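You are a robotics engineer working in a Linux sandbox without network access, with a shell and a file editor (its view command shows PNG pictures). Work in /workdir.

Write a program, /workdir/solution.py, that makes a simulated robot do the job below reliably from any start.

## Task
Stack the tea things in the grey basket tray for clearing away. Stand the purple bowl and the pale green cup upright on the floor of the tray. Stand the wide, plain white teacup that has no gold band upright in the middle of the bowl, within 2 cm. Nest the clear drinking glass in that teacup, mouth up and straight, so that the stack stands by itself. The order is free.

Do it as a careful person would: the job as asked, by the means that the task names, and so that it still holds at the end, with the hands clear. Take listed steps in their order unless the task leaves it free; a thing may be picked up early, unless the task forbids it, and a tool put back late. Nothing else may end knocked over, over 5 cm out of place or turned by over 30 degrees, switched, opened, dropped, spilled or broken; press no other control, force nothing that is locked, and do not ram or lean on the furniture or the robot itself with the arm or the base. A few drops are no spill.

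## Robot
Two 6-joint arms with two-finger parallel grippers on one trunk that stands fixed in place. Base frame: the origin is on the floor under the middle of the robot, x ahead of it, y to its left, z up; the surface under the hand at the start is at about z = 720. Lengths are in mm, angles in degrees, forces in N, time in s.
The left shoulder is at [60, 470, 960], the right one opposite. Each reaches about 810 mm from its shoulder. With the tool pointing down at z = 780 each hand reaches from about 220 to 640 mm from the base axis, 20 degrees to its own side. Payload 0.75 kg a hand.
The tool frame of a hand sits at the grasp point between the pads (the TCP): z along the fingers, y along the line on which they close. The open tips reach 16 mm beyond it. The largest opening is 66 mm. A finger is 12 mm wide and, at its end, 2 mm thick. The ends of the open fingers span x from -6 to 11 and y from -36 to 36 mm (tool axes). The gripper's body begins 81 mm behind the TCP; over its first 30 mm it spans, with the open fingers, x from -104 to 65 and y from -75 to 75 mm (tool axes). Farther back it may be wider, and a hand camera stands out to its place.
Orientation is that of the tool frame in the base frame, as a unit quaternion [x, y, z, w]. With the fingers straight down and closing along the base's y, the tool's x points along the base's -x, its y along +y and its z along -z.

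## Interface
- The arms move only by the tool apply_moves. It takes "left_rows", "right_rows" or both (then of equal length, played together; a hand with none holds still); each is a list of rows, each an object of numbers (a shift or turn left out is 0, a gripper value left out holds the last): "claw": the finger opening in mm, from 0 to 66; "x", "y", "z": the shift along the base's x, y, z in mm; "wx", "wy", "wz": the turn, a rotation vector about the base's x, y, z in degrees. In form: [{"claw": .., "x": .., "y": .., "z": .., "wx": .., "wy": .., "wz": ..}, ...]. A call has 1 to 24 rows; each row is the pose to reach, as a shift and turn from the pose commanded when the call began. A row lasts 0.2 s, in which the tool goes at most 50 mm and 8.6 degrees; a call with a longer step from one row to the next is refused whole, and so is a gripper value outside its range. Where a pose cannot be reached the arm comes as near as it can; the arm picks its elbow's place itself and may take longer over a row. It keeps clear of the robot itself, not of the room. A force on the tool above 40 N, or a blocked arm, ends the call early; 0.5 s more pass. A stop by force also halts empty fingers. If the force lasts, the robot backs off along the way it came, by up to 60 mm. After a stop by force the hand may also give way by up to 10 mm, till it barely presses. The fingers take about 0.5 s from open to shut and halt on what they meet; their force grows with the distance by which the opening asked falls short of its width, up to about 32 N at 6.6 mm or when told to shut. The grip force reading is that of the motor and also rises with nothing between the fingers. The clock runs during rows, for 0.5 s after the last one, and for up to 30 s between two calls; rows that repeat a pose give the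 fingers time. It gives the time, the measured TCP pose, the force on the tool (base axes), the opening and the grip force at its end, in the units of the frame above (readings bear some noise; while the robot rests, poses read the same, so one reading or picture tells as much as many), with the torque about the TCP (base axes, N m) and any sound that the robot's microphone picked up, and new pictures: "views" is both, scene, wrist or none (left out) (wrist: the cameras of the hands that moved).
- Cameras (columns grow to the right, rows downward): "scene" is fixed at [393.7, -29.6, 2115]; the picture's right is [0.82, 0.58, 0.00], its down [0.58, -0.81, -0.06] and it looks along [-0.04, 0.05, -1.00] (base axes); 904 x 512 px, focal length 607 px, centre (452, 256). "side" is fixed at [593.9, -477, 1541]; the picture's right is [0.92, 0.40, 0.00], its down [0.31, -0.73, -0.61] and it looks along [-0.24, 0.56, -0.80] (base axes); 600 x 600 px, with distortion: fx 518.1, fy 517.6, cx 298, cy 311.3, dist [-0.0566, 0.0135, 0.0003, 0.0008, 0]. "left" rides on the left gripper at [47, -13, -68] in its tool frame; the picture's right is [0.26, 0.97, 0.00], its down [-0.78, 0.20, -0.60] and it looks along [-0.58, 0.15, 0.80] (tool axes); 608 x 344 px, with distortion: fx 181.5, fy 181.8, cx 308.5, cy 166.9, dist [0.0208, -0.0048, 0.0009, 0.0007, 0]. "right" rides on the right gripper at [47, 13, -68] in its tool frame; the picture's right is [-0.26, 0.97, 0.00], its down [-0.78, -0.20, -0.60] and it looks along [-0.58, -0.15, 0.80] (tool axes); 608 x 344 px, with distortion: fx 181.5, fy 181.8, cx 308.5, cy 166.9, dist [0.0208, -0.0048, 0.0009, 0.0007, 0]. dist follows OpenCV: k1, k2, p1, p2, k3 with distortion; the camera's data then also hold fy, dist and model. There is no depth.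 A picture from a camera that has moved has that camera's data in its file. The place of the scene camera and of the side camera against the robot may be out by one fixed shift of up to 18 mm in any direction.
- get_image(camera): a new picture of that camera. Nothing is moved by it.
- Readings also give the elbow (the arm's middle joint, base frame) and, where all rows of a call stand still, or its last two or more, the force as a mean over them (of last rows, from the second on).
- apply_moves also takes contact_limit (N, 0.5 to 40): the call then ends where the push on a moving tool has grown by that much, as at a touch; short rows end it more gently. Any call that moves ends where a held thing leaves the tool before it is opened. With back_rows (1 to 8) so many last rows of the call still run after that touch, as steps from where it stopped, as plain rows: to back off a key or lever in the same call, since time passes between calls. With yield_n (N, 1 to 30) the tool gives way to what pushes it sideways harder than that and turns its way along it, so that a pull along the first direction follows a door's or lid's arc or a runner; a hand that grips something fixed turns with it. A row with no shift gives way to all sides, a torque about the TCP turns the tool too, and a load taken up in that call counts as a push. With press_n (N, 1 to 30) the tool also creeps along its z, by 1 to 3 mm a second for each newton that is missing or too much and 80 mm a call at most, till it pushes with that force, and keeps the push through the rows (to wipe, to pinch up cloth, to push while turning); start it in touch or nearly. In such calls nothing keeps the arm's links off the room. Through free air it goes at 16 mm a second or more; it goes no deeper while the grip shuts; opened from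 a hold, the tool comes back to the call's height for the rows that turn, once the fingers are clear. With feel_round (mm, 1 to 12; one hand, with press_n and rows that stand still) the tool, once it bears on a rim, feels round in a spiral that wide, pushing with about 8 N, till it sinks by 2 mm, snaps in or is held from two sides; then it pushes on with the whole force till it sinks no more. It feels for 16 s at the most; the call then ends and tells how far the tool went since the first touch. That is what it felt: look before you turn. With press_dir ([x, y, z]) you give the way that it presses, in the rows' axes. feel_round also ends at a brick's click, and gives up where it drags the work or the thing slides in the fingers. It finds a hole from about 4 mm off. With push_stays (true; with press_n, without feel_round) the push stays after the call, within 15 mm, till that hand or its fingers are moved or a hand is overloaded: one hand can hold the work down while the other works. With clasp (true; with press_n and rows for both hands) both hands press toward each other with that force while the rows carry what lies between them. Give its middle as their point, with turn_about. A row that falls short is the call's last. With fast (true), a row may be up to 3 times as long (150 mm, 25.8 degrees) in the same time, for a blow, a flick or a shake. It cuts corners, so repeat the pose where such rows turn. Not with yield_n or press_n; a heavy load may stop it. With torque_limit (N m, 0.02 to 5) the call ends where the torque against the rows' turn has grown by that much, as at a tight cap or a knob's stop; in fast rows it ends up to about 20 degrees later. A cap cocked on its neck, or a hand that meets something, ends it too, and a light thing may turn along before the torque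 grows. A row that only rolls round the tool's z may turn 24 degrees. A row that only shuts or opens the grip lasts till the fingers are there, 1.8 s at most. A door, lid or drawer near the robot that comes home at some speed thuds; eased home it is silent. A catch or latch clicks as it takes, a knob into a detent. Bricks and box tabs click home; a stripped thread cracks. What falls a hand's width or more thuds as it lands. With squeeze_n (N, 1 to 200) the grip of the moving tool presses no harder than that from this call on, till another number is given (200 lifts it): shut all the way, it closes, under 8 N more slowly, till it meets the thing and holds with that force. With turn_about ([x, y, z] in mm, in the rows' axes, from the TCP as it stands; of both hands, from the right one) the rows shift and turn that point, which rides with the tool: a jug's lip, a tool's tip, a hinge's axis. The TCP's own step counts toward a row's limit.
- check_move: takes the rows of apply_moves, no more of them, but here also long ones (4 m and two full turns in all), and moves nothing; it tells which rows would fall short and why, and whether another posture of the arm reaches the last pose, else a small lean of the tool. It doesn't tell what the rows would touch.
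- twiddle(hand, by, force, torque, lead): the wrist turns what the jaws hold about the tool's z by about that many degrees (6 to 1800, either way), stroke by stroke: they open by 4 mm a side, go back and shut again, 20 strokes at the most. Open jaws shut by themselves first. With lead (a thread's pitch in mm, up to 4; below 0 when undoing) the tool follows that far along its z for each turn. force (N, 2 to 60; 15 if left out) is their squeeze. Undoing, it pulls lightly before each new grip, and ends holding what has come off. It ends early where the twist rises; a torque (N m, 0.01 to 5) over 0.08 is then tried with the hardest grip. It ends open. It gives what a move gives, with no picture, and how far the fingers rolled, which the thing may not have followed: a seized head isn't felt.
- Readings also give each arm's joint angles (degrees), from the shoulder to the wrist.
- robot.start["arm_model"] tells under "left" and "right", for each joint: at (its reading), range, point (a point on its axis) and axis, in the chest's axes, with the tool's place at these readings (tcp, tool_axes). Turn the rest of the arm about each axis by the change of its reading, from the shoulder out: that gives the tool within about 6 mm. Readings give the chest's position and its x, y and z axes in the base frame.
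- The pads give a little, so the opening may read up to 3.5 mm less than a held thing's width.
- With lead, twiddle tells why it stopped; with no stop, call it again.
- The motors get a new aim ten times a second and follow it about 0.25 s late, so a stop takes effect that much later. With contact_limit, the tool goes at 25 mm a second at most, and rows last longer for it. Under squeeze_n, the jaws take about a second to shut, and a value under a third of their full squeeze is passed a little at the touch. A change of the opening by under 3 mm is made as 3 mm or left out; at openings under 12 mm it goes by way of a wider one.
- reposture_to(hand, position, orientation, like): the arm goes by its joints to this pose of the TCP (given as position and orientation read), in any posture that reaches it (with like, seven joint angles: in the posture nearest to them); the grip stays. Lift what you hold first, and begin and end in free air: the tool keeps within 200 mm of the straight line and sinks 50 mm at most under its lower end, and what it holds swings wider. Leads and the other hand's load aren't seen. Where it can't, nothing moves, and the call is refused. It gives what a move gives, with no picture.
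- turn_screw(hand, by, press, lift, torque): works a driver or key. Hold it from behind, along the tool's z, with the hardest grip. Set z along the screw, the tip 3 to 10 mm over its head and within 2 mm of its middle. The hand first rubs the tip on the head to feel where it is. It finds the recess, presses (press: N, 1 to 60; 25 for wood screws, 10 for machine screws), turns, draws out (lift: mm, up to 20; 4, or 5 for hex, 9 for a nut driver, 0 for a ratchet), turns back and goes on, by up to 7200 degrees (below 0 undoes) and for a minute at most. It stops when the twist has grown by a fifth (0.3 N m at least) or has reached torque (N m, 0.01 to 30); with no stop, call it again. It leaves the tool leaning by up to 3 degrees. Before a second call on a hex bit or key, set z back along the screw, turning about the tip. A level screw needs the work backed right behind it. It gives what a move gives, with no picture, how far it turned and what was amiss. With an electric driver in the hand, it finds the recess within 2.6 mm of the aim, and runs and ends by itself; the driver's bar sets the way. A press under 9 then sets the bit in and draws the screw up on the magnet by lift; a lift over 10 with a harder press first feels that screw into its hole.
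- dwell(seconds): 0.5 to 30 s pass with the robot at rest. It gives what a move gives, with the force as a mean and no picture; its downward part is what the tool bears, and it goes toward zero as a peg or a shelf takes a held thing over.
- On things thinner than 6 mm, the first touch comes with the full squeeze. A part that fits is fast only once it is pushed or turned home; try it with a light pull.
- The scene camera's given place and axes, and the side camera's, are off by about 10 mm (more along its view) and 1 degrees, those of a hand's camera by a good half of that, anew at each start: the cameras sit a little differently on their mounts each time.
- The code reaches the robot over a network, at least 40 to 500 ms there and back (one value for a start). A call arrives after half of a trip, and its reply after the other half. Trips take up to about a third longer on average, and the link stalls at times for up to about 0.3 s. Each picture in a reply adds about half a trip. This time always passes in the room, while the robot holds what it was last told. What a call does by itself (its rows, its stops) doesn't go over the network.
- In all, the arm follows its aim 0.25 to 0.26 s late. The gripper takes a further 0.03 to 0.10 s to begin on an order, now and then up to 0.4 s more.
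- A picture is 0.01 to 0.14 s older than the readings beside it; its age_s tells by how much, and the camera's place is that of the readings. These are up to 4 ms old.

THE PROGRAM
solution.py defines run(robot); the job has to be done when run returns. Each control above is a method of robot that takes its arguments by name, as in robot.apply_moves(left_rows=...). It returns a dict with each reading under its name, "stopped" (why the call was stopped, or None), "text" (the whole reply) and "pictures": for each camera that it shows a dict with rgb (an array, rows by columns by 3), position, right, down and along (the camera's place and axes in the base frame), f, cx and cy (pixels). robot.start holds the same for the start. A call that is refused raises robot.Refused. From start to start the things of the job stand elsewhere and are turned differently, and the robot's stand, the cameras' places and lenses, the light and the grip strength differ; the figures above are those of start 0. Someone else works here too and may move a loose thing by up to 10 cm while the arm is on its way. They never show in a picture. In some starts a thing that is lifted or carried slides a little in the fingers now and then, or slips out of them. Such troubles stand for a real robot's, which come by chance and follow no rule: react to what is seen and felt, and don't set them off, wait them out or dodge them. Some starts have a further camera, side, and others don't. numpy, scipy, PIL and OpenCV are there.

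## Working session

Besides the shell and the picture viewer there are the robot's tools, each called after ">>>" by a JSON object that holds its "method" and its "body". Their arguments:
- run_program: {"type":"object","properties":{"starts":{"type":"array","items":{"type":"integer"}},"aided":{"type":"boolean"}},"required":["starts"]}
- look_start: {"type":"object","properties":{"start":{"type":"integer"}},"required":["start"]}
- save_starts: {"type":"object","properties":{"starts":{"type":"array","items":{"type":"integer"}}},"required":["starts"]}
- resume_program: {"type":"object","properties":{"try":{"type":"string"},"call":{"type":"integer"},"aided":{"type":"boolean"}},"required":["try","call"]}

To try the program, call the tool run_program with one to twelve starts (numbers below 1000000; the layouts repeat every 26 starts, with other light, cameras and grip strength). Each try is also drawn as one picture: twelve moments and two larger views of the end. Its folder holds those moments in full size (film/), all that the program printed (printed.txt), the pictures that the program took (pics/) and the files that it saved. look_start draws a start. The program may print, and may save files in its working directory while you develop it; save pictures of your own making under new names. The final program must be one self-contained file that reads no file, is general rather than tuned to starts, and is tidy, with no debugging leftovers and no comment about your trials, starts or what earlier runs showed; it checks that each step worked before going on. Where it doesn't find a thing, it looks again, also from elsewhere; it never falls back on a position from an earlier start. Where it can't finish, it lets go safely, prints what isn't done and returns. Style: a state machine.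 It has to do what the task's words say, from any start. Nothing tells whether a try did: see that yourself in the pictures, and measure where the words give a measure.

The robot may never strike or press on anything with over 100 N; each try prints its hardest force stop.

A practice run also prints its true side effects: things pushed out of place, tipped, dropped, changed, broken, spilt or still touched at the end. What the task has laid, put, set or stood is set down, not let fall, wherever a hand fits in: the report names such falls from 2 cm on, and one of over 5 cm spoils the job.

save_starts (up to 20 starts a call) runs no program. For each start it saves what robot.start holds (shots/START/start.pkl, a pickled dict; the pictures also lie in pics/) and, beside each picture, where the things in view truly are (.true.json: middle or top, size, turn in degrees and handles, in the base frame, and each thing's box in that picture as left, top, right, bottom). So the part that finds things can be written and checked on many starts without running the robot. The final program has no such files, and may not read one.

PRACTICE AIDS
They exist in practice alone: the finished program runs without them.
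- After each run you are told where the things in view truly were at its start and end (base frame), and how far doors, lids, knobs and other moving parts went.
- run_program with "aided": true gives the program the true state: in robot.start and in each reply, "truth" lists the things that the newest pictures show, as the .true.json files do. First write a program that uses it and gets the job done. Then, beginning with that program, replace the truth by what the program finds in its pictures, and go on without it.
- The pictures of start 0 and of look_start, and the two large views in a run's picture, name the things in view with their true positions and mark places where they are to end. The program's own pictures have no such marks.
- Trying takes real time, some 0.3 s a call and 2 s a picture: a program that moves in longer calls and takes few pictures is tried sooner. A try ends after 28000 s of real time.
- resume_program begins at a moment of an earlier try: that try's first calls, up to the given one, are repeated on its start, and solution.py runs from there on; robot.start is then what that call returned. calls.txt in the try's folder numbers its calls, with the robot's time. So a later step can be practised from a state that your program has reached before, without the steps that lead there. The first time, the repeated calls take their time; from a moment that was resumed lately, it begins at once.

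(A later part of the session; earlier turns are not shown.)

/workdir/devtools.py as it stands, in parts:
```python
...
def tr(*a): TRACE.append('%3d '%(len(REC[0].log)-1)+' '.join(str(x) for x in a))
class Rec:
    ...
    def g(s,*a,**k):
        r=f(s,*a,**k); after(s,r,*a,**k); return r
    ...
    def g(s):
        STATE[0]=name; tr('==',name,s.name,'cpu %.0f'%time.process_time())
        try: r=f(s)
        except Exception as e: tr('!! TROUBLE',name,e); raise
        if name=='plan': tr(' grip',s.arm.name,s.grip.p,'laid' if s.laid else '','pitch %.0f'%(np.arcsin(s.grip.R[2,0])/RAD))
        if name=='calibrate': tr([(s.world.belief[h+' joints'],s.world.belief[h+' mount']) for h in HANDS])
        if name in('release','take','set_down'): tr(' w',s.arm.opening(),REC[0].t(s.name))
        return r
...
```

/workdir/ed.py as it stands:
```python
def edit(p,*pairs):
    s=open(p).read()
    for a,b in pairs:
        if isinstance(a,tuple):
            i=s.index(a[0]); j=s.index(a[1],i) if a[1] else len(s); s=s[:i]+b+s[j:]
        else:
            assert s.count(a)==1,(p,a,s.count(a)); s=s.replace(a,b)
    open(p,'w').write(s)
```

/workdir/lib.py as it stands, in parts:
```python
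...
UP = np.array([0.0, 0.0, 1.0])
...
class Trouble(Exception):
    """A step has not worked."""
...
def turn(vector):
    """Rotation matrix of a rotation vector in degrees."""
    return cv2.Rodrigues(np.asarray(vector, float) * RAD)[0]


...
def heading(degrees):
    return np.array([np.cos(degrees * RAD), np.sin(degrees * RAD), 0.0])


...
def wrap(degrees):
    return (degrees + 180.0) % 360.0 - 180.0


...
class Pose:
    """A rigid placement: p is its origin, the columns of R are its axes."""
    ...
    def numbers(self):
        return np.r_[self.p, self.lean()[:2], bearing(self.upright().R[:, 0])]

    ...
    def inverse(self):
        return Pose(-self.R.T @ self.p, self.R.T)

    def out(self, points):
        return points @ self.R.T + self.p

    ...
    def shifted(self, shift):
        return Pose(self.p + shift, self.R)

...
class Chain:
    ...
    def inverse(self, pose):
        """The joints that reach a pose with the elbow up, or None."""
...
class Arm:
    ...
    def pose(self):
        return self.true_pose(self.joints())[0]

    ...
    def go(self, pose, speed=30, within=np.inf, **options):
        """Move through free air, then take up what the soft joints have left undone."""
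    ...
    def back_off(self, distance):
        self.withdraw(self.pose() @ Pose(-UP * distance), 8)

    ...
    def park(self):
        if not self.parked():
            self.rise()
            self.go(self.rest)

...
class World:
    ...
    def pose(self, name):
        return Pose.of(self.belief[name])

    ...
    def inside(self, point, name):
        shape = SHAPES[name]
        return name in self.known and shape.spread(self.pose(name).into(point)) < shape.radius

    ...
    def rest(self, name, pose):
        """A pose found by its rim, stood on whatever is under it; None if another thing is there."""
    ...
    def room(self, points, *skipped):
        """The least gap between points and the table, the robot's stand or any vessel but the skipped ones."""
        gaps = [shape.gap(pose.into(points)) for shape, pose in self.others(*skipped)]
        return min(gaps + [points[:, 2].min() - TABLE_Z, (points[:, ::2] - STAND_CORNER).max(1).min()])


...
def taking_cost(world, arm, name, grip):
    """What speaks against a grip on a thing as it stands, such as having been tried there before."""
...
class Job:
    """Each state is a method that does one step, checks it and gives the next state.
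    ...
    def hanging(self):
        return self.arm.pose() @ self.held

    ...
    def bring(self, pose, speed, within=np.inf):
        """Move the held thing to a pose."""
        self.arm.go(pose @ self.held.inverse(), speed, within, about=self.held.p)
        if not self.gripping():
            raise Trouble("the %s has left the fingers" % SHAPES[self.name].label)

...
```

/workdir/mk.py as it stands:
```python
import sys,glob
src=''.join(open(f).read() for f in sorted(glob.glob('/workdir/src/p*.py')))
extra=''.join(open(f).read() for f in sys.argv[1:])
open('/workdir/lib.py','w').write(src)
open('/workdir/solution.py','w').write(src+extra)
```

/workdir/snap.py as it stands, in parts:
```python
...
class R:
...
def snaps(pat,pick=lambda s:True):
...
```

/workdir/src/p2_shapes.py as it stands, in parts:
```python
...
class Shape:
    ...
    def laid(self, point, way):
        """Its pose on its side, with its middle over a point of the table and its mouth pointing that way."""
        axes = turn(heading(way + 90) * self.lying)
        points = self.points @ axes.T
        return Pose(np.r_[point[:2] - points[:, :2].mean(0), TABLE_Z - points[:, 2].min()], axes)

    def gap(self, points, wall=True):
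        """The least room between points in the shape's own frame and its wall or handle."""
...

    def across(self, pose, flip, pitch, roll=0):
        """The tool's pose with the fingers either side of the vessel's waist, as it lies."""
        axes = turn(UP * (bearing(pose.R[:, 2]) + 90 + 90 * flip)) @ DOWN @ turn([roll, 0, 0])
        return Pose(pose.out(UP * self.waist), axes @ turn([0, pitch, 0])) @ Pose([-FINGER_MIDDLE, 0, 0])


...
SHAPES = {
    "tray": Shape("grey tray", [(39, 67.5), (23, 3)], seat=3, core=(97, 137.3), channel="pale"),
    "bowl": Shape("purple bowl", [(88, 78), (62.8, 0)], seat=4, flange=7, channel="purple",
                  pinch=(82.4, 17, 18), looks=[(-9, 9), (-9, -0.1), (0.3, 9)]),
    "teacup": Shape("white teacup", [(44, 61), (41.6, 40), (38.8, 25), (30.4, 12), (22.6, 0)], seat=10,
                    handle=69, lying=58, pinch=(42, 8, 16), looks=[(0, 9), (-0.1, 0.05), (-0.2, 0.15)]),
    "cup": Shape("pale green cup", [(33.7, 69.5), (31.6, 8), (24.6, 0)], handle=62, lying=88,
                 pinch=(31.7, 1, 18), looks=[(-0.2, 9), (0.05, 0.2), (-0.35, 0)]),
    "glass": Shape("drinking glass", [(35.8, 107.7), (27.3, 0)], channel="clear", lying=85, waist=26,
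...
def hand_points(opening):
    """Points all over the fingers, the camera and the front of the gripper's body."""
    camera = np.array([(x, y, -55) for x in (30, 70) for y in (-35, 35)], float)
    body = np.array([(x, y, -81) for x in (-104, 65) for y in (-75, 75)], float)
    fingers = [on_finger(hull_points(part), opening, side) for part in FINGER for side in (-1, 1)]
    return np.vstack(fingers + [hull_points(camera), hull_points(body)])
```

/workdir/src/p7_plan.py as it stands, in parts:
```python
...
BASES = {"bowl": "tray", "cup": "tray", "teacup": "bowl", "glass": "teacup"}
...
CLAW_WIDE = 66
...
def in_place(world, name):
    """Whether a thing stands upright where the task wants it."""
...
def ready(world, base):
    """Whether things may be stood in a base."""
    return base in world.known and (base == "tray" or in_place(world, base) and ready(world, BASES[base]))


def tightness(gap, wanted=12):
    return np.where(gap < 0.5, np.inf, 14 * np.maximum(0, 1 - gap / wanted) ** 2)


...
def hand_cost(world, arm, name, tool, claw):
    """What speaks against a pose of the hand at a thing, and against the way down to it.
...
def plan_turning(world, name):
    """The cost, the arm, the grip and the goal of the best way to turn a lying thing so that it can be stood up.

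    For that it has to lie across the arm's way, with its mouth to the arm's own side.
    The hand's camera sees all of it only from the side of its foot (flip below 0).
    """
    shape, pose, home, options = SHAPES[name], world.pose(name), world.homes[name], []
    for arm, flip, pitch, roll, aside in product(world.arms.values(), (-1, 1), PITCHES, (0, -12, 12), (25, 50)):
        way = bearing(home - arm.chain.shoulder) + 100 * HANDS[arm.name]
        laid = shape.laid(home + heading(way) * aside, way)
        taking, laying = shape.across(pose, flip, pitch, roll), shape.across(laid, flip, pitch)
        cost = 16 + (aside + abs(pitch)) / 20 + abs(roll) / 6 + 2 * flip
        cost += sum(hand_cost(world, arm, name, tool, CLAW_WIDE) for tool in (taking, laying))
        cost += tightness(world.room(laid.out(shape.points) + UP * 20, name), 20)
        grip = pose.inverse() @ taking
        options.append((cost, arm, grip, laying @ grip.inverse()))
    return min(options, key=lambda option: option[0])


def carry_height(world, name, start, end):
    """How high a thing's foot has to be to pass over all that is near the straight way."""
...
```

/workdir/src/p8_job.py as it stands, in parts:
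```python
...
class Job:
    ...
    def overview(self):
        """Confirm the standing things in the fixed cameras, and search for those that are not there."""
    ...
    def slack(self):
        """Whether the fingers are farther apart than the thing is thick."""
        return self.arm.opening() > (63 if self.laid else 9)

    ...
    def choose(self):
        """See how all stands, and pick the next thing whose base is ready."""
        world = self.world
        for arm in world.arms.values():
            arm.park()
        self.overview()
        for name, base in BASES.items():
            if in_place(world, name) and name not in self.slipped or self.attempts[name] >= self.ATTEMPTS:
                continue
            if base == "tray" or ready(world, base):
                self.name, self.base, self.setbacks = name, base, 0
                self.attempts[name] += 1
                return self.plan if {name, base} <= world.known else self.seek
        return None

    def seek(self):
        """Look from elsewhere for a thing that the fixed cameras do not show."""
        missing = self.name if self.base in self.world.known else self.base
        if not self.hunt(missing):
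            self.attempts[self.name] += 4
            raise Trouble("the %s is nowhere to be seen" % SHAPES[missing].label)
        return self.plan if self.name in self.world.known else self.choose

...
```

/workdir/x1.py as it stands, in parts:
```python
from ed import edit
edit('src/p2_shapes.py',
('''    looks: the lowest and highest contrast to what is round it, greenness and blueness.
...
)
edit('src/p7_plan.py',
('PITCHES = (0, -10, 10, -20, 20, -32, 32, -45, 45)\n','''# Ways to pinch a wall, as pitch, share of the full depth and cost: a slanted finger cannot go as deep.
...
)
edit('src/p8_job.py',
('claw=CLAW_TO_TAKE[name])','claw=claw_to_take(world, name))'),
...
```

```bash
cd /workdir && python3 - <<'E'
from ed import edit
edit('src/p2_shapes.py',
 ("def across(self, pose, flip, pitch, roll=0):","def across(self, pose, flip, pitch, roll):"),
 ("handle=62, lying=88,\n","handle=62, lying=88, waist=13,\n"))
edit('src/p7_plan.py',
 (('''        taking, laying = shape.across(pose''','''    return min(options, key=lambda option: option[0])


def carry_height'''),
 '''        taking, laying = (shape.across(lying, flip, pitch, roll) for lying in (pose, laid))
        grip = pose.inverse() @ taking
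        cost = 16 + (aside + abs(pitch)) / 20 + abs(roll) / 6 + 2 * flip
        cost += sum(hand_cost(world, arm, name, tool, CLAW_WIDE) for tool in (taking, laying))
        cost += tightness(world.room(laid.out(shape.points) + UP * 20, name), 20)
        cost += tightness(shape.gap(grip.out(hand_points(CLAW_WIDE)), wall=False))
        options.append((cost, arm, grip, laying @ grip.inverse()))
'''))
edit('src/p8_job.py',
 ("(63 if self.laid else 9)","(64.5 if self.laid else 9)"),
 (('''        """See how all stands, and pick''','''    def seek(self):'''),
 '''        """See how all stands, and pick a thing whose base is ready; one that gives trouble waits for the rest."""
        world = self.world
        for arm in world.arms.values():
            arm.park()
        self.overview()
        pending = [name for name, base in BASES.items()
                   if (name in self.slipped or not in_place(world, name)) and self.attempts[name] < self.ATTEMPTS
                   and (base == "tray" or ready(world, base))]
        if not pending:
            return None
        self.name = min(pending, key=lambda name: self.attempts[name] // 4)
        self.base, self.setbacks = BASES[self.name], 0
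        self.attempts[self.name] += 1
        return self.plan if {self.name, self.base} <= world.known else self.seek

'''))
E
python3 mk.py; cat > q1.py <<'E'
from snap import *
import time
for s,w,v in snaps('043_start173/',lambda s:s['i'] in (85,86) or s['i']>255):
    if 'cup' not in w.known: continue
    p=w.pose('cup'); t=time.time(); r=plan_turning(w,'cup'); print(s['i'],p.p,p.R[:,2],p.R[:,0],time.time()-t, r[0], r[1].name, (p@r[2]).R[:,2])
    tool=p@r[2]; hand=tool.out(hand_points(66)); print(min(w.room(hand - tool.R[:, 2] * back, 'cup') for back in (0, 25)), hand[:,2].min(), SHAPES['cup'].gap(r[2].out(hand_points(66)),wall=False))
E
python3 q1.py
```

```text
85 [383.3 -149.9 752.7] [ -0.7   0.7   0.0] [ -0.5  -0.5   0.7] 0.7753663063049316 inf left [ -0.4   0.4  -0.8]
-1.3727194192887893 737.289594698259 9.389814506697336
86 [383.4 -149.9 753.0] [ -0.7   0.7   0.0] [ -0.5  -0.5   0.7] 0.7862448692321777 inf left [ -0.4   0.4  -0.8]
-1.2922348509089 737.4787391549476 9.647815553948002
257 [365.5 -157.5 749.3] [ -0.9   0.5   0.1] [ -0.5  -0.7  -0.5] 0.7356207370758057 19.600423686940402 right [  0.0   0.0  -1.0]
8.833956600077725 734.3756164208199 6.761768685480403
261 [365.5 -157.5 749.3] [ -0.9   0.5   0.1] [ -0.5  -0.7  -0.5] 0.7444157600402832 19.600522975830785 right [ -0.0   0.0  -1.0]
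8.833410430625861 734.3771690525465 6.7623186736008485
262 [365.5 -157.4 749.3] [ -0.9   0.5   0.1] [ -0.5  -0.7  -0.5] 0.7345902919769287 19.59805187939696 right [  0.0   0.0  -1.0]
8.835659243399025 734.3719411902155 6.763354956154185
```

```bash
cd /workdir && cat > topplec.py <<'E'


# ---- practice only: tip the green cup over, so that the recovery can be worked on
_done=[False]; _way=[None]; _lift,_plan=Job.lift,Job.plan; SEED=globals().get('SEED',0)
def plan(s):
    r=_plan(s)
    if s.name!='cup' or _done[0]: return r
    w=s.world; g=w.pose('cup'); rng=np.random.default_rng(SEED+int(abs(np.sum(s.robot.start['left_position'])*10)))
    for _ in range(300):
        way=rng.uniform(0,360); d=heading(way)
        if abs(wrap(way-g.numbers()[5]))<45: continue
        ends=np.array([g.p+d*k+UP*35+np.cross(UP,d)*e for k in (60,100) for e in (-25,25)])
        if w.room(ends,'cup')<12 or any(w.inside(e+d*10,'tray') for e in ends): continue
        o=[]
        for side,flip,sg in product((-90,90),(-1,1),(-1,1)):
            grip=SHAPES['cup'].grip(way+side-g.numbers()[5],flip,sg*32,0.45); tool=g@grip
            if tool.R[:,2]@d<0: continue
            T=turn(np.cross(UP,d)*64); piv=g.p+d*28+UP*4
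            t2=Pose(piv+T@(tool.p-piv),T@tool.R)
            o.append((taking_cost(w,s.arm,'cup',grip)+hand_cost(w,s.arm,'cup',t2,30),grip))
        c,grip=min(o,key=lambda x:x[0])
        if c<30: break
    s.grip=grip; _way[0]=way
    return r
def lift(s):
    if s.name!='cup' or _done[0]: return _lift(s)
    _done[0]=True; w,arm=s.world,s.arm; g=s.hanging(); d=heading(_way[0]); piv=g.p+d*28+UP*4
    for a in (32,64):
        T=turn(np.cross(UP,d)*a); s.bring(Pose(piv+T@(g.p-piv)+UP*4,T@g.R),8)
    arm.grip(36); arm.back_off(45); arm.grip(0); arm.go(g.shifted(UP*70)@s.held.inverse(),14)
    tr('STAGED way %.0f'%_way[0],g.p,REC[0].truth.get('cup'))
    raise Trouble('staged fall')
Job.lift,Job.plan=lift,plan
E
python3 mk.py devtools.py topplec.py
```

```text
(no output)
```

>>> {"method": "run_program", "body": {"starts": [175,176,177,178,179,180], "aided": true}}

```text
start 175: the program ran to its end; ended at 603 s after 255 calls; force stops 0; side effects: none; picture: runs/044_start175/film.png
truly, at the start (base frame, mm): purple plastic bowl middle [302.0, 379.0, 760.0], turned 95.0 degrees; grey basket tray top [440.0, 0.0, 723.0], turned -90.0 degrees; gold-banded cup middle [435.0, -254.0, 755.0], turned -90.0 degrees; teacup middle [520.0, 228.0, 751.0], turned -90.0 degrees; purple tub top [302.0, 379.0, 724.0], turned 95.0 degrees; drinking glass middle [320.0, -240.0, 774.0], turned -90.0 degrees; teacup top [520.0, 240.0, 727.0], turned -90.0 degrees; grey basket tray middle [440.0, 0.0, 754.0], turned -90.0 degrees; small paper scrap middle [654.0, -23.0, 721.0], its own corners [[649.0, -12.0, 721.0], [649.0, -34.0, 721.0], [659.0, -34.0, 721.0], [659.0, -12.0, 720.0]], 100% lying open
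truly, at the end (base frame, mm): purple plastic bowl middle [376.0, -2.0, 763.0], turned -79.0 degrees; grey basket tray top [440.0, 0.0, 723.0], turned -90.0 degrees; gold-banded cup middle [505.0, -47.0, 758.0], turned 131.0 degrees; teacup middle [379.0, -11.0, 758.0], turned -117.0 degrees; purple tub top [376.0, -2.0, 727.0], turned -79.0 degrees; drinking glass middle [384.0, 0.0, 793.0], turned 2.0 degrees; teacup top [384.0, 0.0, 734.0], turned -117.0 degrees; left zip lip middle [231.0, -595.0, 723.0], turned -86.0 degrees; clear zip bag middle [298.0, -650.0, 727.0]; middle zip lip middle [235.0, -655.0, 723.0], turned -86.0 degrees; pink tea box lid middle [521.0, -410.0, 765.0], turned 20.0 degrees; pink tea box middle [521.0, -410.0, 743.0], turned 20.0 degrees; pink sugar box lid middle [565.0, -500.0, 765.0], turned 28.0 degrees; right zip lip middle [239.0, -714.0, 723.0], turned -86.0 degrees; bag clip catch middle [505.0, -572.0, 725.0], turned to -0.0 degrees (shut 0.0, open 35.0); bag clip arm middle [482.0, -613.0, 725.0], turned to 0.0 degrees (shut 0.0, open 70.0)
truly, parts that move: bag clip catch turns from 0 (shut) to 35 (open) degrees: -0 at the start, -0 to -0 on the way, -0 at the end; bag clip arm turns from 0 (shut) to 70 (open) degrees: 0 at the start, 0 to 0 on the way, 0 at the end; kettle lid turns from 0 (shut) to 82 (open) degrees: -0 at the start, -0 to -0 on the way, -0 at the end
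lift: staged fall
approach: the pale green cup is not where it was

start 176: the program ran to its end; ended at 741 s after 337 calls; force stops 0; side effects: cup tipped; picture: runs/044_start176/film.png
truly, at the start (base frame, mm): purple plastic bowl middle [290.0, 263.0, 760.0], turned -8.0 degrees; grey basket tray top [440.0, 0.0, 723.0], turned -90.0 degrees; gold-banded cup middle [435.0, -254.0, 755.0], turned -90.0 degrees; teacup middle [520.0, 228.0, 751.0], turned -90.0 degrees; purple tub top [290.0, 263.0, 724.0], turned -8.0 degrees; drinking glass middle [320.0, -240.0, 774.0], turned -90.0 degrees; teacup top [520.0, 240.0, 727.0], turned -90.0 degrees; grey basket tray middle [440.0, 0.0, 754.0], turned -90.0 degrees; small paper scrap middle [654.0, -23.0, 721.0], its own corners [[649.0, -12.0, 721.0], [649.0, -34.0, 721.0], [659.0, -34.0, 721.0], [659.0, -12.0, 720.0]], 100% lying open; pink tea box lid middle [520.0, -405.0, 765.0], turned 25.0 degrees
truly, at the end (base frame, mm): purple plastic bowl middle [375.0, -2.0, 763.0], turned -130.0 degrees; grey basket tray top [440.0, 0.0, 723.0], turned -90.0 degrees; gold-banded cup middle [551.0, -268.0, 745.0], turned 13.0 degrees; teacup middle [377.0, -16.0, 758.0], turned -117.0 degrees; purple tub top [375.0, -2.0, 727.0], turned -130.0 degrees; drinking glass middle [383.0, -5.0, 793.0], turned 0.0 degrees; teacup top [383.0, -5.0, 734.0], turned -117.0 degrees; left zip lip middle [231.0, -595.0, 723.0], turned -86.0 degrees; clear zip bag middle [298.0, -650.0, 727.0]; middle zip lip middle [235.0, -655.0, 723.0], turned -86.0 degrees; pink tea box lid middle [520.0, -405.0, 765.0], turned 25.0 degrees; pink tea box middle [520.0, -405.0, 743.0], turned 25.0 degrees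; pink sugar box lid middle [565.0, -500.0, 765.0], turned 28.0 degrees; right zip lip middle [239.0, -714.0, 723.0], turned -86.0 degrees; bag clip catch middle [505.0, -572.0, 725.0], turned to -0.0 degrees (shut 0.0, open 35.0); bag clip arm middle [482.0, -613.0, 725.0], turned to 0.0 degrees (shut 0.0, open 70.0)
truly, parts that move: bag clip catch turns from 0 (shut) to 35 (open) degrees: -0 at the start, -0 to -0 on the way, -0 at the end; bag clip arm turns from 0 (shut) to 70 (open) degrees: 0 at the start, 0 to 0 on the way, 0 at the end; kettle lid turns from 0 (shut) to 82 (open) degrees: -0 at the start, -0 to -0 on the way, -0 at the end
approach: the pale green cup is not where it was
lift: staged fall
approach: the pale green cup is not where it was
take: the pale green cup is not where it was
Not done: the pale green cup does not stand in the grey tray.

start 177: the program ran to its end; ended at 639 s after 275 calls; force stops 0; side effects: none; picture: runs/044_start177/film.png
truly, at the start (base frame, mm): purple plastic bowl middle [349.0, 276.0, 760.0], turned 6.0 degrees; grey basket tray top [440.0, 0.0, 723.0], turned -90.0 degrees; gold-banded cup middle [435.0, -254.0, 755.0], turned -90.0 degrees; teacup middle [520.0, 228.0, 751.0], turned -90.0 degrees; purple tub top [349.0, 276.0, 724.0], turned 6.0 degrees; drinking glass middle [320.0, -240.0, 774.0], turned -90.0 degrees; teacup top [520.0, 240.0, 727.0], turned -90.0 degrees; grey basket tray middle [440.0, 0.0, 754.0], turned -90.0 degrees; paper napkin middle [627.0, 404.0, 725.0], its own corners [[582.0, 457.0, 724.0], [599.0, 340.0, 725.0], [672.0, 350.0, 725.0], [656.0, 467.0, 725.0]], 100% lying open; paper napkin middle [630.0, 407.0, 724.0], its own corners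 [[587.0, 462.0, 724.0], [599.0, 344.0, 724.0], [673.0, 352.0, 724.0], [660.0, 469.0, 724.0]], 100% lying open; paper napkin middle [636.0, 399.0, 724.0], its own corners [[599.0, 458.0, 724.0], [599.0, 340.0, 724.0], [673.0, 340.0, 724.0], [673.0, 458.0, 724.0]], 100% lying open; pink tea box lid middle [520.0, -405.0, 765.0], turned 25.0 degrees
truly, at the end (base frame, mm): purple plastic bowl middle [377.0, 3.0, 763.0], turned -115.0 degrees; grey basket tray top [440.0, 0.0, 723.0], turned -90.0 degrees; gold-banded cup middle [523.0, -68.0, 758.0], turned -38.0 degrees; teacup middle [378.0, -6.0, 758.0], turned -121.0 degrees; purple tub top [377.0, 3.0, 727.0], turned -115.0 degrees; drinking glass middle [384.0, 4.0, 793.0], turned 12.0 degrees; teacup top [384.0, 4.0, 734.0], turned -121.0 degrees; left zip lip middle [231.0, -595.0, 723.0], turned -86.0 degrees; pink tea box lid middle [520.0, -405.0, 765.0], turned 25.0 degrees; clear zip bag middle [298.0, -650.0, 727.0]; middle zip lip middle [235.0, -655.0, 723.0], turned -86.0 degrees; pink tea box middle [520.0, -405.0, 743.0], turned 25.0 degrees; pink sugar box lid middle [565.0, -500.0, 765.0], turned 28.0 degrees; right zip lip middle [239.0, -714.0, 723.0], turned -86.0 degrees; pink sugar box middle [565.0, -500.0, 743.0], turned 28.0 degrees
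truly, parts that move: bag clip catch turns from 0 (shut) to 35 (open) degrees: -0 at the start, -0 to -0 on the way, -0 at the end; bag clip arm turns from 0 (shut) to 70 (open) degrees: 0 at the start, 0 to 0 on the way, 0 at the end; kettle lid turns from 0 (shut) to 82 (open) degrees: -0 at the start, -0 to -0 on the way, -0 at the end
lift: staged fall
approach: the pale green cup is not where it was
approach: the pale green cup is not where it was
approach: the white teacup is not where it was

start 178: the program ran to its end; ended at 608 s after 269 calls; force stops 0; side effects: none; picture: runs/044_start178/film.png
truly, at the start (base frame, mm): purple plastic bowl middle [361.0, 234.0, 760.0], turned -96.0 degrees; grey basket tray top [449.0, -35.0, 723.0], turned 96.0 degrees; gold-banded cup middle [435.0, -254.0, 755.0], turned -90.0 degrees; teacup middle [520.0, 228.0, 751.0], turned -90.0 degrees; purple tub top [361.0, 234.0, 724.0], turned -96.0 degrees; drinking glass middle [320.0, -240.0, 774.0], turned -90.0 degrees; teacup top [520.0, 240.0, 727.0], turned -90.0 degrees; grey basket tray middle [449.0, -35.0, 754.0], turned 96.0 degrees; paper napkin middle [627.0, 403.0, 725.0], its own corners [[582.0, 457.0, 724.0], [599.0, 340.0, 725.0], [672.0, 350.0, 725.0], [656.0, 467.0, 725.0]], 100% lying open; paper napkin middle [630.0, 407.0, 724.0], its own corners [[587.0, 461.0, 724.0], [599.0, 344.0, 724.0], [673.0, 352.0, 724.0], [661.0, 469.0, 724.0]], 100% lying open; paper napkin middle [636.0, 399.0, 724.0], its own corners [[600.0, 458.0, 724.0], [599.0, 340.0, 724.0], [673.0, 340.0, 724.0], [674.0, 458.0, 724.0]], 100% lying open
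truly, at the end (base frame, mm): purple plastic bowl middle [380.0, -20.0, 763.0], turned -97.0 degrees; grey basket tray top [449.0, -35.0, 723.0], turned 96.0 degrees; gold-banded cup middle [519.0, -76.0, 758.0], turned 71.0 degrees; teacup middle [380.0, -30.0, 758.0], turned -134.0 degrees; purple tub top [380.0, -20.0, 727.0], turned -97.0 degrees; drinking glass middle [388.0, -22.0, 793.0], turned -22.0 degrees; teacup top [388.0, -22.0, 734.0], turned -134.0 degrees; left zip lip middle [231.0, -595.0, 723.0], turned -86.0 degrees; clear zip bag middle [298.0, -650.0, 727.0]; pink tea box lid middle [520.0, -405.0, 765.0], turned 25.0 degrees; middle zip lip middle [235.0, -655.0, 723.0], turned -86.0 degrees; pink tea box middle [520.0, -405.0, 743.0], turned 25.0 degrees; pink sugar box lid middle [565.0, -500.0, 765.0], turned 28.0 degrees; right zip lip middle [239.0, -714.0, 723.0], turned -86.0 degrees; pink sugar box middle [565.0, -500.0, 743.0], turned 28.0 degrees
truly, parts that move: bag clip arm turns from 0 (shut) to 70 (open) degrees: 0 at the start, 0 to 0 on the way, 0 at the end; bag clip catch turns from 0 (shut) to 35 (open) degrees: -0 at the start, -0 to -0 on the way, -0 at the end
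lift: staged fall
set_down: the pale green cup rests on something
set_down: the pale green cup rests on something
approach: the pale green cup is not where it was
approach: the white teacup is not where it was

start 179: the program ran to its end; ended at 615 s after 314 calls; force stops 2, the hardest at 40 N; side effects: none; picture: runs/044_start179/film.png
truly, at the start (base frame, mm): purple plastic bowl middle [324.0, 368.0, 760.0], turned -151.0 degrees; grey basket tray top [467.0, -37.0, 723.0], turned -91.0 degrees; gold-banded cup middle [435.0, -254.0, 755.0], turned -90.0 degrees; teacup middle [520.0, 228.0, 751.0], turned -90.0 degrees; purple tub top [324.0, 368.0, 724.0], turned -151.0 degrees; drinking glass middle [320.0, -240.0, 774.0], turned -90.0 degrees; teacup top [520.0, 240.0, 727.0], turned -90.0 degrees; grey basket tray middle [467.0, -37.0, 754.0], turned -91.0 degrees
truly, at the end (base frame, mm): purple plastic bowl middle [402.0, -16.0, 763.0], turned -5.0 degrees; grey basket tray top [467.0, -37.0, 723.0], turned -91.0 degrees; gold-banded cup middle [528.0, -85.0, 758.0], turned 80.0 degrees; teacup middle [400.0, -25.0, 758.0], turned -131.0 degrees; purple tub top [402.0, -16.0, 727.0], turned -5.0 degrees; drinking glass middle [407.0, -16.0, 793.0], turned 1.0 degrees; teacup top [408.0, -16.0, 734.0], turned -131.0 degrees; left zip lip middle [231.0, -595.0, 723.0], turned -86.0 degrees; clear zip bag middle [298.0, -650.0, 727.0]; pink tea box lid middle [521.0, -369.0, 765.0], turned 27.0 degrees; middle zip lip middle [235.0, -655.0, 723.0], turned -86.0 degrees; pink tea box middle [521.0, -369.0, 743.0], turned 27.0 degrees; pink sugar box lid middle [565.0, -500.0, 765.0], turned 28.0 degrees; right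 zip lip middle [239.0, -714.0, 723.0], turned -86.0 degrees; pink sugar box middle [565.0, -500.0, 743.0], turned 28.0 degrees
truly, parts that move: bag clip arm turns from 0 (shut) to 70 (open) degrees: 0 at the start, 0 to 0 on the way, 0 at the end; kettle lid turns from 0 (shut) to 82 (open) degrees: -0 at the start, -0 to -0 on the way, -0 at the end; bag clip catch turns from 0 (shut) to 35 (open) degrees: -0 at the start, -0 to -0 on the way, -0 at the end
approach: the purple bowl is not where it was
lift: staged fall
take: the right arm was stopped: stopped in row 6 (right hand): the force on the tool passed its limit at 40 N (the readings are from after the stop); the commanded pose is now the measured one
take: the right arm was stopped: stopped in row 6 (right hand): the force on the tool passed its limit at 40 N (the readings are from after the stop); the commanded pose is now the measured one
approach: the pale green cup is not where it was
set_down: the pale green cup rests on something

start 180: the program ran to its end; ended at 559 s after 272 calls; force stops 0; side effects: none; picture: runs/044_start180/film.png
truly, at the start (base frame, mm): purple plastic bowl middle [320.0, 282.0, 760.0], turned -33.0 degrees; grey basket tray top [440.0, -50.0, 723.0], turned -90.0 degrees; gold-banded cup middle [435.0, -304.0, 755.0], turned -90.0 degrees; teacup middle [520.0, 178.0, 751.0], turned -90.0 degrees; purple tub top [320.0, 282.0, 724.0], turned -33.0 degrees; drinking glass middle [320.0, -290.0, 774.0], turned -90.0 degrees; teacup top [520.0, 190.0, 727.0], turned -90.0 degrees; grey basket tray middle [440.0, -50.0, 754.0], turned -90.0 degrees; small paper scrap middle [654.0, -73.0, 721.0], its own corners [[649.0, -62.0, 721.0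], [649.0, -84.0, 721.0], [659.0, -84.0, 721.0], [659.0, -62.0, 720.0]], 100% lying open
truly, at the end (base frame, mm): purple plastic bowl middle [378.0, -29.0, 763.0], turned -128.0 degrees; grey basket tray top [440.0, -50.0, 723.0], turned -90.0 degrees; gold-banded cup middle [509.0, -94.0, 758.0], turned 93.0 degrees; teacup middle [376.0, -41.0, 758.0], turned -132.0 degrees; purple tub top [378.0, -29.0, 727.0], turned -128.0 degrees; drinking glass middle [385.0, -31.0, 793.0], turned 25.0 degrees; teacup top [384.0, -32.0, 734.0], turned -132.0 degrees; pink tea box lid middle [520.0, -455.0, 765.0], turned 25.0 degrees; left zip lip middle [231.0, -645.0, 723.0], turned -86.0 degrees; pink tea box middle [520.0, -455.0, 743.0], turned 25.0 degrees; clear zip bag middle [298.0, -700.0, 727.0]; middle zip lip middle [235.0, -705.0, 723.0], turned -86.0 degrees; pink sugar box lid middle [565.0, -550.0, 765.0], turned 28.0 degrees; bag clip catch middle [505.0, -622.0, 725.0], turned to -0.0 degrees (shut 0.0, open 35.0); pink sugar box middle [565.0, -550.0, 743.0], turned 28.0 degrees; bag clip arm middle [482.0, -664.0, 725.0], turned to 0.0 degrees (shut 0.0, open 70.0)
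truly, parts that move: bag clip catch turns from 0 (shut) to 35 (open) degrees: -0 at the start, -0 to -0 on the way, -0 at the end; bag clip arm turns from 0 (shut) to 70 (open) degrees: 0 at the start, 0 to 0 on the way, 0 at the end; kettle lid turns from 0 (shut) to 82 (open) degrees: -0 at the start, -0 to -0 on the way, -0 at the end
approach: the purple bowl is not where it was
lift: staged fall
approach: the pale green cup is not where it was
approach: the pale green cup is not where it was
```

```bash
cd /workdir && awk '/STAGED/{f=1} f' runs/044_start176/trace.txt | grep -v -E "guess|fit#" | cut -c1-190 | head -150
```

```text
 89 STAGED way 136 [ 538.2 -234.3  719.7] {'name': 'gold-banded cup', 'centre': [439.0, -236.0, 745.0], 'size': [95.0, 66.0, 70.0], 'yaw': -131.0, 'tilt': 87, 'foot_top_z': [690.0, 800.0], '
 89 == recover cup cpu 16
 90   move right [ 530.4 -274.   888. ] v 8 err [ 0.5  0.5 -0.7 -0.  -0.  -0.1] F [-28.4  -3.7  -2.1] w 0.0 elb 54 j6 -128 
 90 == retrace cup cpu 16
 92   move right [ 508.2 -254.9  922.2] v 30 err [ 1.   1.8  0.2 -0.5 -0.1  0.1] F [-25.1 -10.7  -4.3] w 52.1 elb 56 j6 38 
 95   move right [ 514.  -305.2  936.4] v 30 err [-0.5  1.   2.5  0.   0.3 -0.1] F [20.5  7.5  0.6] w 52.1 elb 78 j6 -56 
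 96 == choose cup cpu 17
 97   move right [ 270. -450. 1040.] v 30 err [-0.1  0.3 -0.1 -0.1 -0.3  0.4] F [13.3  2.   3.9] w 52.1 elb 121 j6 2 
 99  locate cup 4 True [ 482.1 -244.9  750.6  -56.   -67.7 -159.9] TRUE [ 448.5 -225.1  690. ] tilt 87 yaw -131.0
 99 == plan cup cpu 19
 99  grip right [ 0.  -0.1 15.4] laid pitch -88
 99 == approach cup cpu 20
101   move right [ 470.3 -235.1  895. ] v 30 err [ 0.3  0.5 -1.2 -0.1  0.2 -0.3] F [-18.7 -12.8  -1.9] w 66.0 elb 70 j6 -111 
102  at cup [ 480.8 -243.3  746.8  -50.9  -64.5 -158.7] TRUE [ 448.5 -225.1  690. ] tilt 87 yaw -131.0
103   move right [ 482.1 -227.2  812.1] v 20 err [-0.7  0.2  1.8  0.1  0.   0. ] F [-16.   -8.1   3.3] w 66.0 elb 68 j6 -116 
104  at cup [ 483.7 -244.3  747.8  -52.2  -65.3 -159.1] TRUE [ 448.5 -225.1  690. ] tilt 87 yaw -131.0
105   move right [ 478.8 -230.4  786.5] v 20 err [ 1.  -0.1 -1.7  0.  -0.   0.1] F [3.2 1.2 5.2] w 66.0 elb 71 j6 -114 
106  at cup [ 482.8 -245.3  748.3  -52.8  -65.8 -159.1] TRUE [ 448.5 -225.1  690. ] tilt 87 yaw -131.0
106 == take cup cpu 21
107   move right [ 470.8 -235.7  749.7] v 8 err [ 0.5  0.3  1.5  0.1 -0.1  0.2] F [6.  2.4 4.7] w 66.0 elb 74 j6 -114 
108  at cup [ 483.3 -244.5  748.6  -53.1  -66.5 -159. ] TRUE [ 448.5 -224.1  690. ] tilt 87 yaw -131.0
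109  w 58.9 TRUE [ 448.7 -225.2  689. ] tilt 86 yaw -132.0
109 == lift cup cpu 21
110   move right [ 471.3 -235.7  775.7] v 7 err [-2.7 -0.9 -4.1 -0.3  0.7 -0.4] F [16.9 10.1 -9.9] w 58.9 elb 75 j6 -113 
110 == turn_round cup cpu 21
111   move right [ 468.6 -236.6  856.5] v 14 err [ 0.6  1.2  0.2 -0.2 -0.1  0.2] F [ -1.5  -1.5 -11.2] w 58.9 elb 71 j6 -113 
114   move right [ 541.1 -249.2  855.5] v 14 err [-0.7  1.4  1.3 -0.1  0.1 -0.2] F [-19.6  -9.4  -1. ] w 58.9 elb 81 j6 98 
115   move right [ 541.1 -249.2  763.7] v 10 err [ 0.7 -0.8 -0.4 -0.2 -0.3 -0.1] F [1.6 0.9 4.5] w 58.9 elb 84 j6 99 
115 == set_down cup cpu 21
116   move right [ 541.1 -249.2  746.7] v 4 err [ 2.   0.4  5.   0.2 -0.2 -0.2] F [-15.5  -5.7   8.1] w 58.9 elb 84 j6 98 
116  w 58.9 TRUE [ 537.9 -274.5  691. ] tilt 88 yaw 14.0
116 == release cup cpu 21
118   move right [ 533.7 -252.3  793.1] v 8 err [-0.7  1.1  1.5  0.1 -0.3  0.3] F [17.5  7.9 -7.7] w 66.0 elb 87 j6 98 
118  w 66.0 TRUE [ 537.9 -274.5  690. ] tilt 87 yaw 14.0
118 == check cup cpu 21
119  at cup [ 540.3 -236.2  750.2   83.7   23.3  -14.7] TRUE [ 537.9 -274.5  690. ] tilt 87 yaw 14.0
119 == choose cup cpu 21
120   move right [ 532.7 -251.9  885. ] v 20 err [-0.5  0.4  0.2 -0.1  0.2 -0.1] F [-1.1  0.1 -9.2] w 66.0 elb 82 j6 97 
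121   move right [ 270. -450. 1040.] v 30 err [ 1.6  0.  -2.  -0.1 -0.3 -0.2] F [12.3  3.5  3.5] w 66.0 elb 121 j6 3 
123  locate cup 3 True [ 539.9 -236.3  750.3   84.4   23.4  -18.4] TRUE [ 537.9 -274.5  690. ] tilt 87 yaw 14.0
123 == plan cup cpu 24
123  grip right [-28.4 -14.   61.9]  pitch 32
123 == approach cup cpu 25
125   move right [ 526.2 -304.1  895. ] v 30 err [-0.5  0.9 -1.  -0.2  0.4  0.5] F [-20.6   0.3   0.7] w 27.9 elb 74 j6 -118 
126  at cup [ 540.5 -235.8  749.6   83.9   22.2  -19. ] TRUE [ 537.9 -274.5  690. ] tilt 87 yaw 14.0
127   move right [ 540.9 -354.3  794.8] v 20 err [ 0.6 -0.8 -2.3  0.1 -0.4 -0.1] F [-4.1  0.5  4. ] w 27.9 elb 69 j6 -128 
128 !! TROUBLE approach the pale green cup is not where it was
128 == recover cup cpu 25
129   move right [ 552.6 -390.9  818.6] v 8 err [-1.4  0.8 -0.1  0.3  0.7  0.1] F [-4.7  2.1 -8. ] w 27.9 elb 64 j6 -125 
129 == retrace cup cpu 25
130   move right [ 551.2 -390.1  885. ] v 20 err [ 0.3 -0.9  0.5 -0.1 -0.1 -0.2] F [-2.8  0.8 -8.1] w 27.9 elb 64 j6 -120 
132   move right [ 510.7 -255.4  922.2] v 30 err [-1.4  1.1 -1.8  0.3  0.4 -0.3] F [-24.5 -10.   -4.2] w 52.1 elb 57 j6 38 
135   move right [ 516.4 -305.7  936.4] v 30 err [-0.1  1.4  1.2  0.2  0.2  0.4] F [20.4  6.6  1. ] w 52.1 elb 78 j6 -57 
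136 == choose cup cpu 26
137   move right [ 270. -450. 1040.] v 30 err [ 0.1 -1.9  0.4  0.  -0.1 -0.3] F [11.6  2.7  4.2] w 52.1 elb 121 j6 2 
139  locate cup 4 True [ 539.9 -236.3  750.    83.9   24.3  -21.7] TRUE [ 537.9 -274.5  690. ] tilt 87 yaw 14.0
139 == plan teacup cpu 28
139  grip left [ 22.  -33.2  45. ]  pitch 0
139 == approach teacup cpu 32
140   move left [491.4 220.4 895. ] v 30 err [-2.1  0.  -0.7  0.1 -0.4 -0.2] F [-13.9  10.5  -0.7] w 29.4 elb 81 j6 -29 
141  at teacup [525.9 241.9 720.5   0.   -0.  -92. ] TRUE [520.  240.5 720. ] tilt 0 yaw -90.0
142   move left [483.9 216.9 829.8] v 20 err [ 0.3  1.6 -0.   0.1  0.1 -0.4] F [ 4.1 -1.1  5. ] w 29.4 elb 86 j6 -27 
143  at teacup [526.5 242.  720.5   0.    0.  -92. ] TRUE [520.  240.5 720. ] tilt 0 yaw -90.0
144   move left [487.8 218.7 803.1] v 20 err [-1.8  1.1 -1.8  0.5  0.4  0.4] F [-7.3  3.8  4. ] w 29.4 elb 86 j6 -26 
145  at teacup [526.9 242.2 720.5   0.    0.  -92. ] TRUE [520.  240.5 720. ] tilt 0 yaw -90.0
145 == take teacup cpu 33
146   move left [492.9 221.4 765.5] v 8 err [ 2.4 -2.1  2.  -0.3 -0.2 -0. ] F [-13.1   7.4   4.6] w 29.4 elb 85 j6 -27 
147  at teacup [526.6 241.9 720.5   0.   -0.  -92. ] TRUE [520.  240.5 720. ] tilt 0 yaw -90.0
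148   move left [492.6 221.1 765.5] v 8 err [-0.   1.1 -2.8 -0.2 -0.1 -0.1] F [ 5.1 -3.   3.1] w 29.4 elb 86 j6 -26 
149  w 3.1 TRUE [518.8 240.5 720. ] tilt 1 yaw -89.0
149 == lift teacup cpu 33
150   move left [492.5 221.9 787.7] v 7 err [-0.1 -0.7  0.2 -0.   0.3  0.2] F [  2.7  -2.  -10.5] w 3.1 elb 86 j6 -27 
151  held teacup [-0.5  0.2  2.2  0.9  0.8  0.2] [526.6 242.6 745.4   0.7  -1.  -91.7] TRUE [518.6 240.5 745. ] tilt 0 yaw -88.0
151 == carry teacup cpu 33
152   move left [493.2 221.9 893.2] v 14 err [-0.1 -0.4  1.   0.1 -0.3 -0.2] F [-0.7  0.  -9.3] w 3.1 elb 80 j6 -30 
153  held teacup [ 0.2 -0.1 -0.2  0.   0.1 -0.1] [526.9 241.2 850.1   0.4  -0.5 -91.9] TRUE [518.8 240.5 850. ] tilt 1 yaw -89.0
155   move left [350.8   1.1 893.4] v 18 err [ 0.8  1.1  0.4  0.2 -0.1  0.1] F [-11.4  20.7  -3.8] w 3.1 elb 60 j6 -32 
156  held teacup [-0.3 -0.1 -0.5  0.2  0.2  0.2] [ 390.7    5.6  850.4    0.1   -0.1 -119.6] TRUE [382.7   4.1 850. ] tilt 1 yaw -117.0
156  at bowl [ 382.2   -0.6  722.8   -0.    -0.3 -120. ] TRUE [375.  -2. 723.] tilt 0 yaw -130.0
156 == lower teacup cpu 33
157   move left [350.1   0.7 857.3] v 10 err [-1.6  0.3 -0.7 -0.1  0.4  0.1] F [ 1.3 -1.6  3.3] w 3.1 elb 63 j6 -31 
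158  held teacup [-0.4  0.5  0.9  0.1 -0.  -0.1] [ 387.5    3.5  812.9   -0.2    0.3 -120. ] TRUE [379.7   2.1 811. ] tilt 2 yaw -117.0
159   move left [349.5   0.5 805.4] v 10 err [ 0.5  0.8  0.2  0.1 -0.3 -0.1] F [ 2.3 -4.3  3.6] w 3.1 elb 66 j6 -30 
160  held teacup [ 0.4 -0.1 -0.6  0.   0.1 -0.1] [ 389.2    3.4  761.6    0.2   -0.5 -120.2] TRUE [380.7   2.1 761. ] tilt 1 yaw -117.0
161   move left [350.    0.8 783. ] v 10 err [-0.7  1.7 -1.9  0.2  0.3  0.2] F [-2.9  3.7  3.2] w 3.1 elb 66 j6 -30 
162  held teacup [-0.3 -0.2  0.   0.  -0.2  0.3] [ 388.2    5.4  736.7   -0.1    0.4 -119.5] TRUE [380.5   3.2 735. ] tilt 2 yaw -116.0
162 == set_down teacup cpu 34
163   move left [349.9   0.6 765.8] v 4 err [ 1.7 -5.5  4.9 -0.9 -0.5 -0.1] F [-3.1  7.   3.2] w 3.1 elb 65 j6 -30 
163  w 3.1 TRUE [383.7  -4.9 726. ] tilt 1 yaw -117.0
163 == release teacup cpu 34
165   move left [346.3  -4.  815.4] v 8 err [ 0.3  1.1  2.5 -0.1 -0.1  0.3] F [  6.8 -10.5  -6.6] w 16.1 elb 66 j6 -30 
165  w 16.1 TRUE [382.7  -4.9 727. ] tilt 0 yaw -117.0
165 == check teacup cpu 34
166  at teacup [ 389.6   -2.9  727.6    0.1   -0.2 -120. ] TRUE [382.7  -4.9 727. ] tilt 0 yaw -117.0
166 == choose teacup cpu 34
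167   move left [346.9  -2.9 885. ] v 20 err [-2.3 -0.1 -0.1  0.1  0.  -0.7] F [-0.5  0.3 -8.4] w 16.1 elb 61 j6 -31 
169   move left [ 270.  450. 1040.] v 30 err [ 1.6 -1.6  0.6  0.   0.1 -0. ] F [ 1.6 -1.2 -8.4] w 16.1 elb 121 j6 3 
171 == plan glass cpu 35
171  grip right [-6.  31.8 85.7]  pitch -0
171 == approach glass cpu 35
172   move right [ 323.  -204.6  895.5] v 30 err [ 1.3  0.9 -1.  -0.2 -0.   0.3] F [ -9.4 -11.8   0.7] w 30.1 elb 107 j6 31 
173  at glass [ 330.  -236.5  719.8   -0.     0.1    0. ] TRUE [ 320. -240.  720.] tilt 0 yaw -90.0
174   move right [ 322.9 -199.7  870.3] v 20 err [ 1.9 -0.   0.3 -0.1  0.3  0.2] F [1.7 2.2 6. ] w 30.1 elb 108 j6 32 
175  at glass [ 330.2 -236.9  719.8   -0.     0.1    0. ] TRUE [ 320. -240.  720.] tilt 0 yaw -90.0
176   move right [ 323.6 -202.2  843.3] v 20 err [-0.6  0.9  0.4  0.  -0.3  0.1] F [2.6 2.4 6.4] w 30.1 elb 111 j6 33 
177  at glass [ 328.2 -237.4  719.8   -0.1    0.1    0. ] TRUE [ 320. -240.  720.] tilt 0 yaw -90.0
177 == take glass cpu 36
178   move right [ 322.2 -205.5  805.5] v 8 err [-0.9 -0.9 -0.1 -0.1  0.  -0.3] F [1.6 4.4 6.4] w 30.1 elb 113 j6 34 
179  at glass [ 328.  -238.   719.8   -0.1    0.     0. ] TRUE [ 320. -240.  720.] tilt 0 yaw -90.0
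180  w 3.1 TRUE [ 320. -240.  720.] tilt 0 yaw -90.0
180 == lift glass cpu 36
181   move right [ 320.1 -207.3  829.9] v 7 err [-0.2 -0.3 -1.8 -0.2  0.2 -0.1] F [  1.4   0.3 -11.3] w 3.1 elb 112 j6 33 
182  held glass [ 3.3  2.2  0.4  0.5 -0.4  1.6] [ 329.2 -237.1  743.4    0.    -0.2    1.2] TRUE [ 320. -240.  743.] tilt 0 yaw -90.0
182 == carry glass cpu 37
183   move right [ 320.7 -206.7  915.7] v 14 err [ 0.7  0.4 -0.2  0.3 -0.1 -0. ] F [ -0.1  -0.5 -12. ] w 3.1 elb 106 j6 32 
184  held glass [-1.2 -0.3 -0.2 -0.2  0.3 -0.4] [ 329.8 -236.6  829.6    0.1    0.2    0.6] TRUE [ 321. -240.  830.] tilt 1 yaw -90.0
185   move right [ 332.5 -103.9  934.1] v 18 err [-0.4  0.7  0.3 -0.   0.3  0.2] F [-10.8 -15.8  -5.6] w 3.1 elb 84 j6 -6 
186   move right [359.3 -10.3 934.1] v 18 err [-0.9  0.6 -0.9 -0.   0.3  0.2] F [-15.  -24.7  -7.6] w 3.4 elb 54 j6 -48 
187  held glass [-1.2  0.6 -0.3  0.5 -0.1 -0.8] [388.8  -4.6 847.9   0.    0.9  89.3] TRUE [383.  -8. 847.] tilt 1 yaw 0.0
187  at teacup [ 389.4   -4.   727.5   -0.    -0.3 -120. ] TRUE [382.7  -4.9 727. ] tilt 0 yaw -117.0
187 == lower glass cpu 38
188   move right [358.7 -10.5 891.8] v 10 err [ 0.9  0.1  0.2 -0.1  0.  -0.2] F [4.2 4.9 4.1] w 3.4 elb 60 j6 -48 
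189  held glass [ 1.  -1.7 -0.3 -0.5 -0.3  0.5] [391.7  -3.4 806.6   0.2  -0.4  90.3] TRUE [384.  -7. 807.] tilt 0 yaw 1.0
190   move right [357.8 -11.  858.4] v 10 err [ 0.1 -0.9 -0.1  0.3 -0.3  0.4] F [3.7 3.5 4.4] w 3.1 elb 64 j6 -47 
191  held glass [ 0.8  0.   0.1 -0.1 -0.2  0.3] [390.   -3.7 772.8   0.5  -0.4  90.8] TRUE [382.  -7. 773.] tilt 0 yaw 1.0
192   move right [357.9 -11.4 835.4] v 10 err [-1.2 -0.2 -1.1 -0.3  0.3 -0.1] F [-1.9 -4.1  2.4] w 3.1 elb 64 j6 -46 
193  held glass [-0.7  0.6  0.7  0.2 -0.  -0.4] [386.9  -5.3 749.1  -0.1   0.4  89.5] TRUE [380.  -8. 748.] tilt 1 yaw 0.0
193 == set_down glass cpu 39
194   move right [358.2 -10.9 817.6] v 4 err [ 0.2  1.3  5.6  0.5 -0.2 -0.1] F [-1.8 -2.7  7. ] w 3.1 elb 65 j6 -46 
194  w 3.1 TRUE [383.  -5. 738.] tilt 0 yaw 0.0
194 == release glass cpu 39
196   move right [354.6 -11.  864.3] v 8 err [ 1.   0.6  2.6  0.3 -0.2 -0.1] F [ 0.6  0.2 -8.3] w 30.1 elb 63 j6 -47 
196  w 30.1 TRUE [383.  -5. 738.] tilt 1 yaw 0.0
196 == check glass cpu 39
197  at glass [391.4  -1.5 738.2   0.7  -1.1  90. ] TRUE [383.  -5. 738.] tilt 1 yaw 0.0
197 == choose glass cpu 39
198   move right [355.7 -10.6 885. ] v 20 err [-0.1 -0.6 -1.4 -0.1  0.  -0.1] F [-1.1 -2.4 -9.4] w 30.1 elb 62 j6 -47 
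200   move right [ 270. -450. 1040.] v 30 err [-1.8  0.5  1.5  0.   0.3  0.4] F [ 2.   1.9 -7.7] w 30.1 elb 121 j6 3 
202 == plan cup cpu 40
202  grip right [-28.2 -14.3  61.5]  pitch 45
202 == approach cup cpu 41
204   move right [ 526.3 -304.9  895. ] v 30 err [-1.4  1.9 -2.3 -0.2  0.4  0.4] F [-22.5  -2.    1.3] w 27.3 elb 71 j6 -109 
205  at cup [ 540.  -235.   749.3   84.8   24.2  -22. ] TRUE [ 537.9 -274.5  690. ] tilt 87 yaw 14.0
206   move right [ 544.5 -343.7  804.4] v 20 err [ 0.5 -1.9  0.5 -0.3 -0.2 -0.1] F [-18.8   0.6   4.2] w 27.3 elb 66 j6 -117 
207  at cup [ 540.4 -236.6  749.5   84.8   24.2  -22. ] TRUE [ 537.9 -274.5  690. ] tilt 87 yaw 14.0
208   move right [ 537.6 -328.1  784.9] v 20 err [ 0.7  0.2  0.2 -0.1 -0.  -0.2] F [ 5.6 -1.6  3. ] w 27.3 elb 68 j6 -118 
209  at cup [ 540.2 -236.7  749.6   84.9   24.3  -22. ] TRUE [ 537.9 -274.5  690. ] tilt 87 yaw 14.0
209 == take cup cpu 41
210   move right [ 527.2 -304.2  757.4] v 8 err [ 0.4  0.2 -0.3  0.2  0.1  0.2] F [ 3.5 -1.2  4.5] w 27.3 elb 70 j6 -119 
211 !! TROUBLE take the pale green cup is not where it was
```

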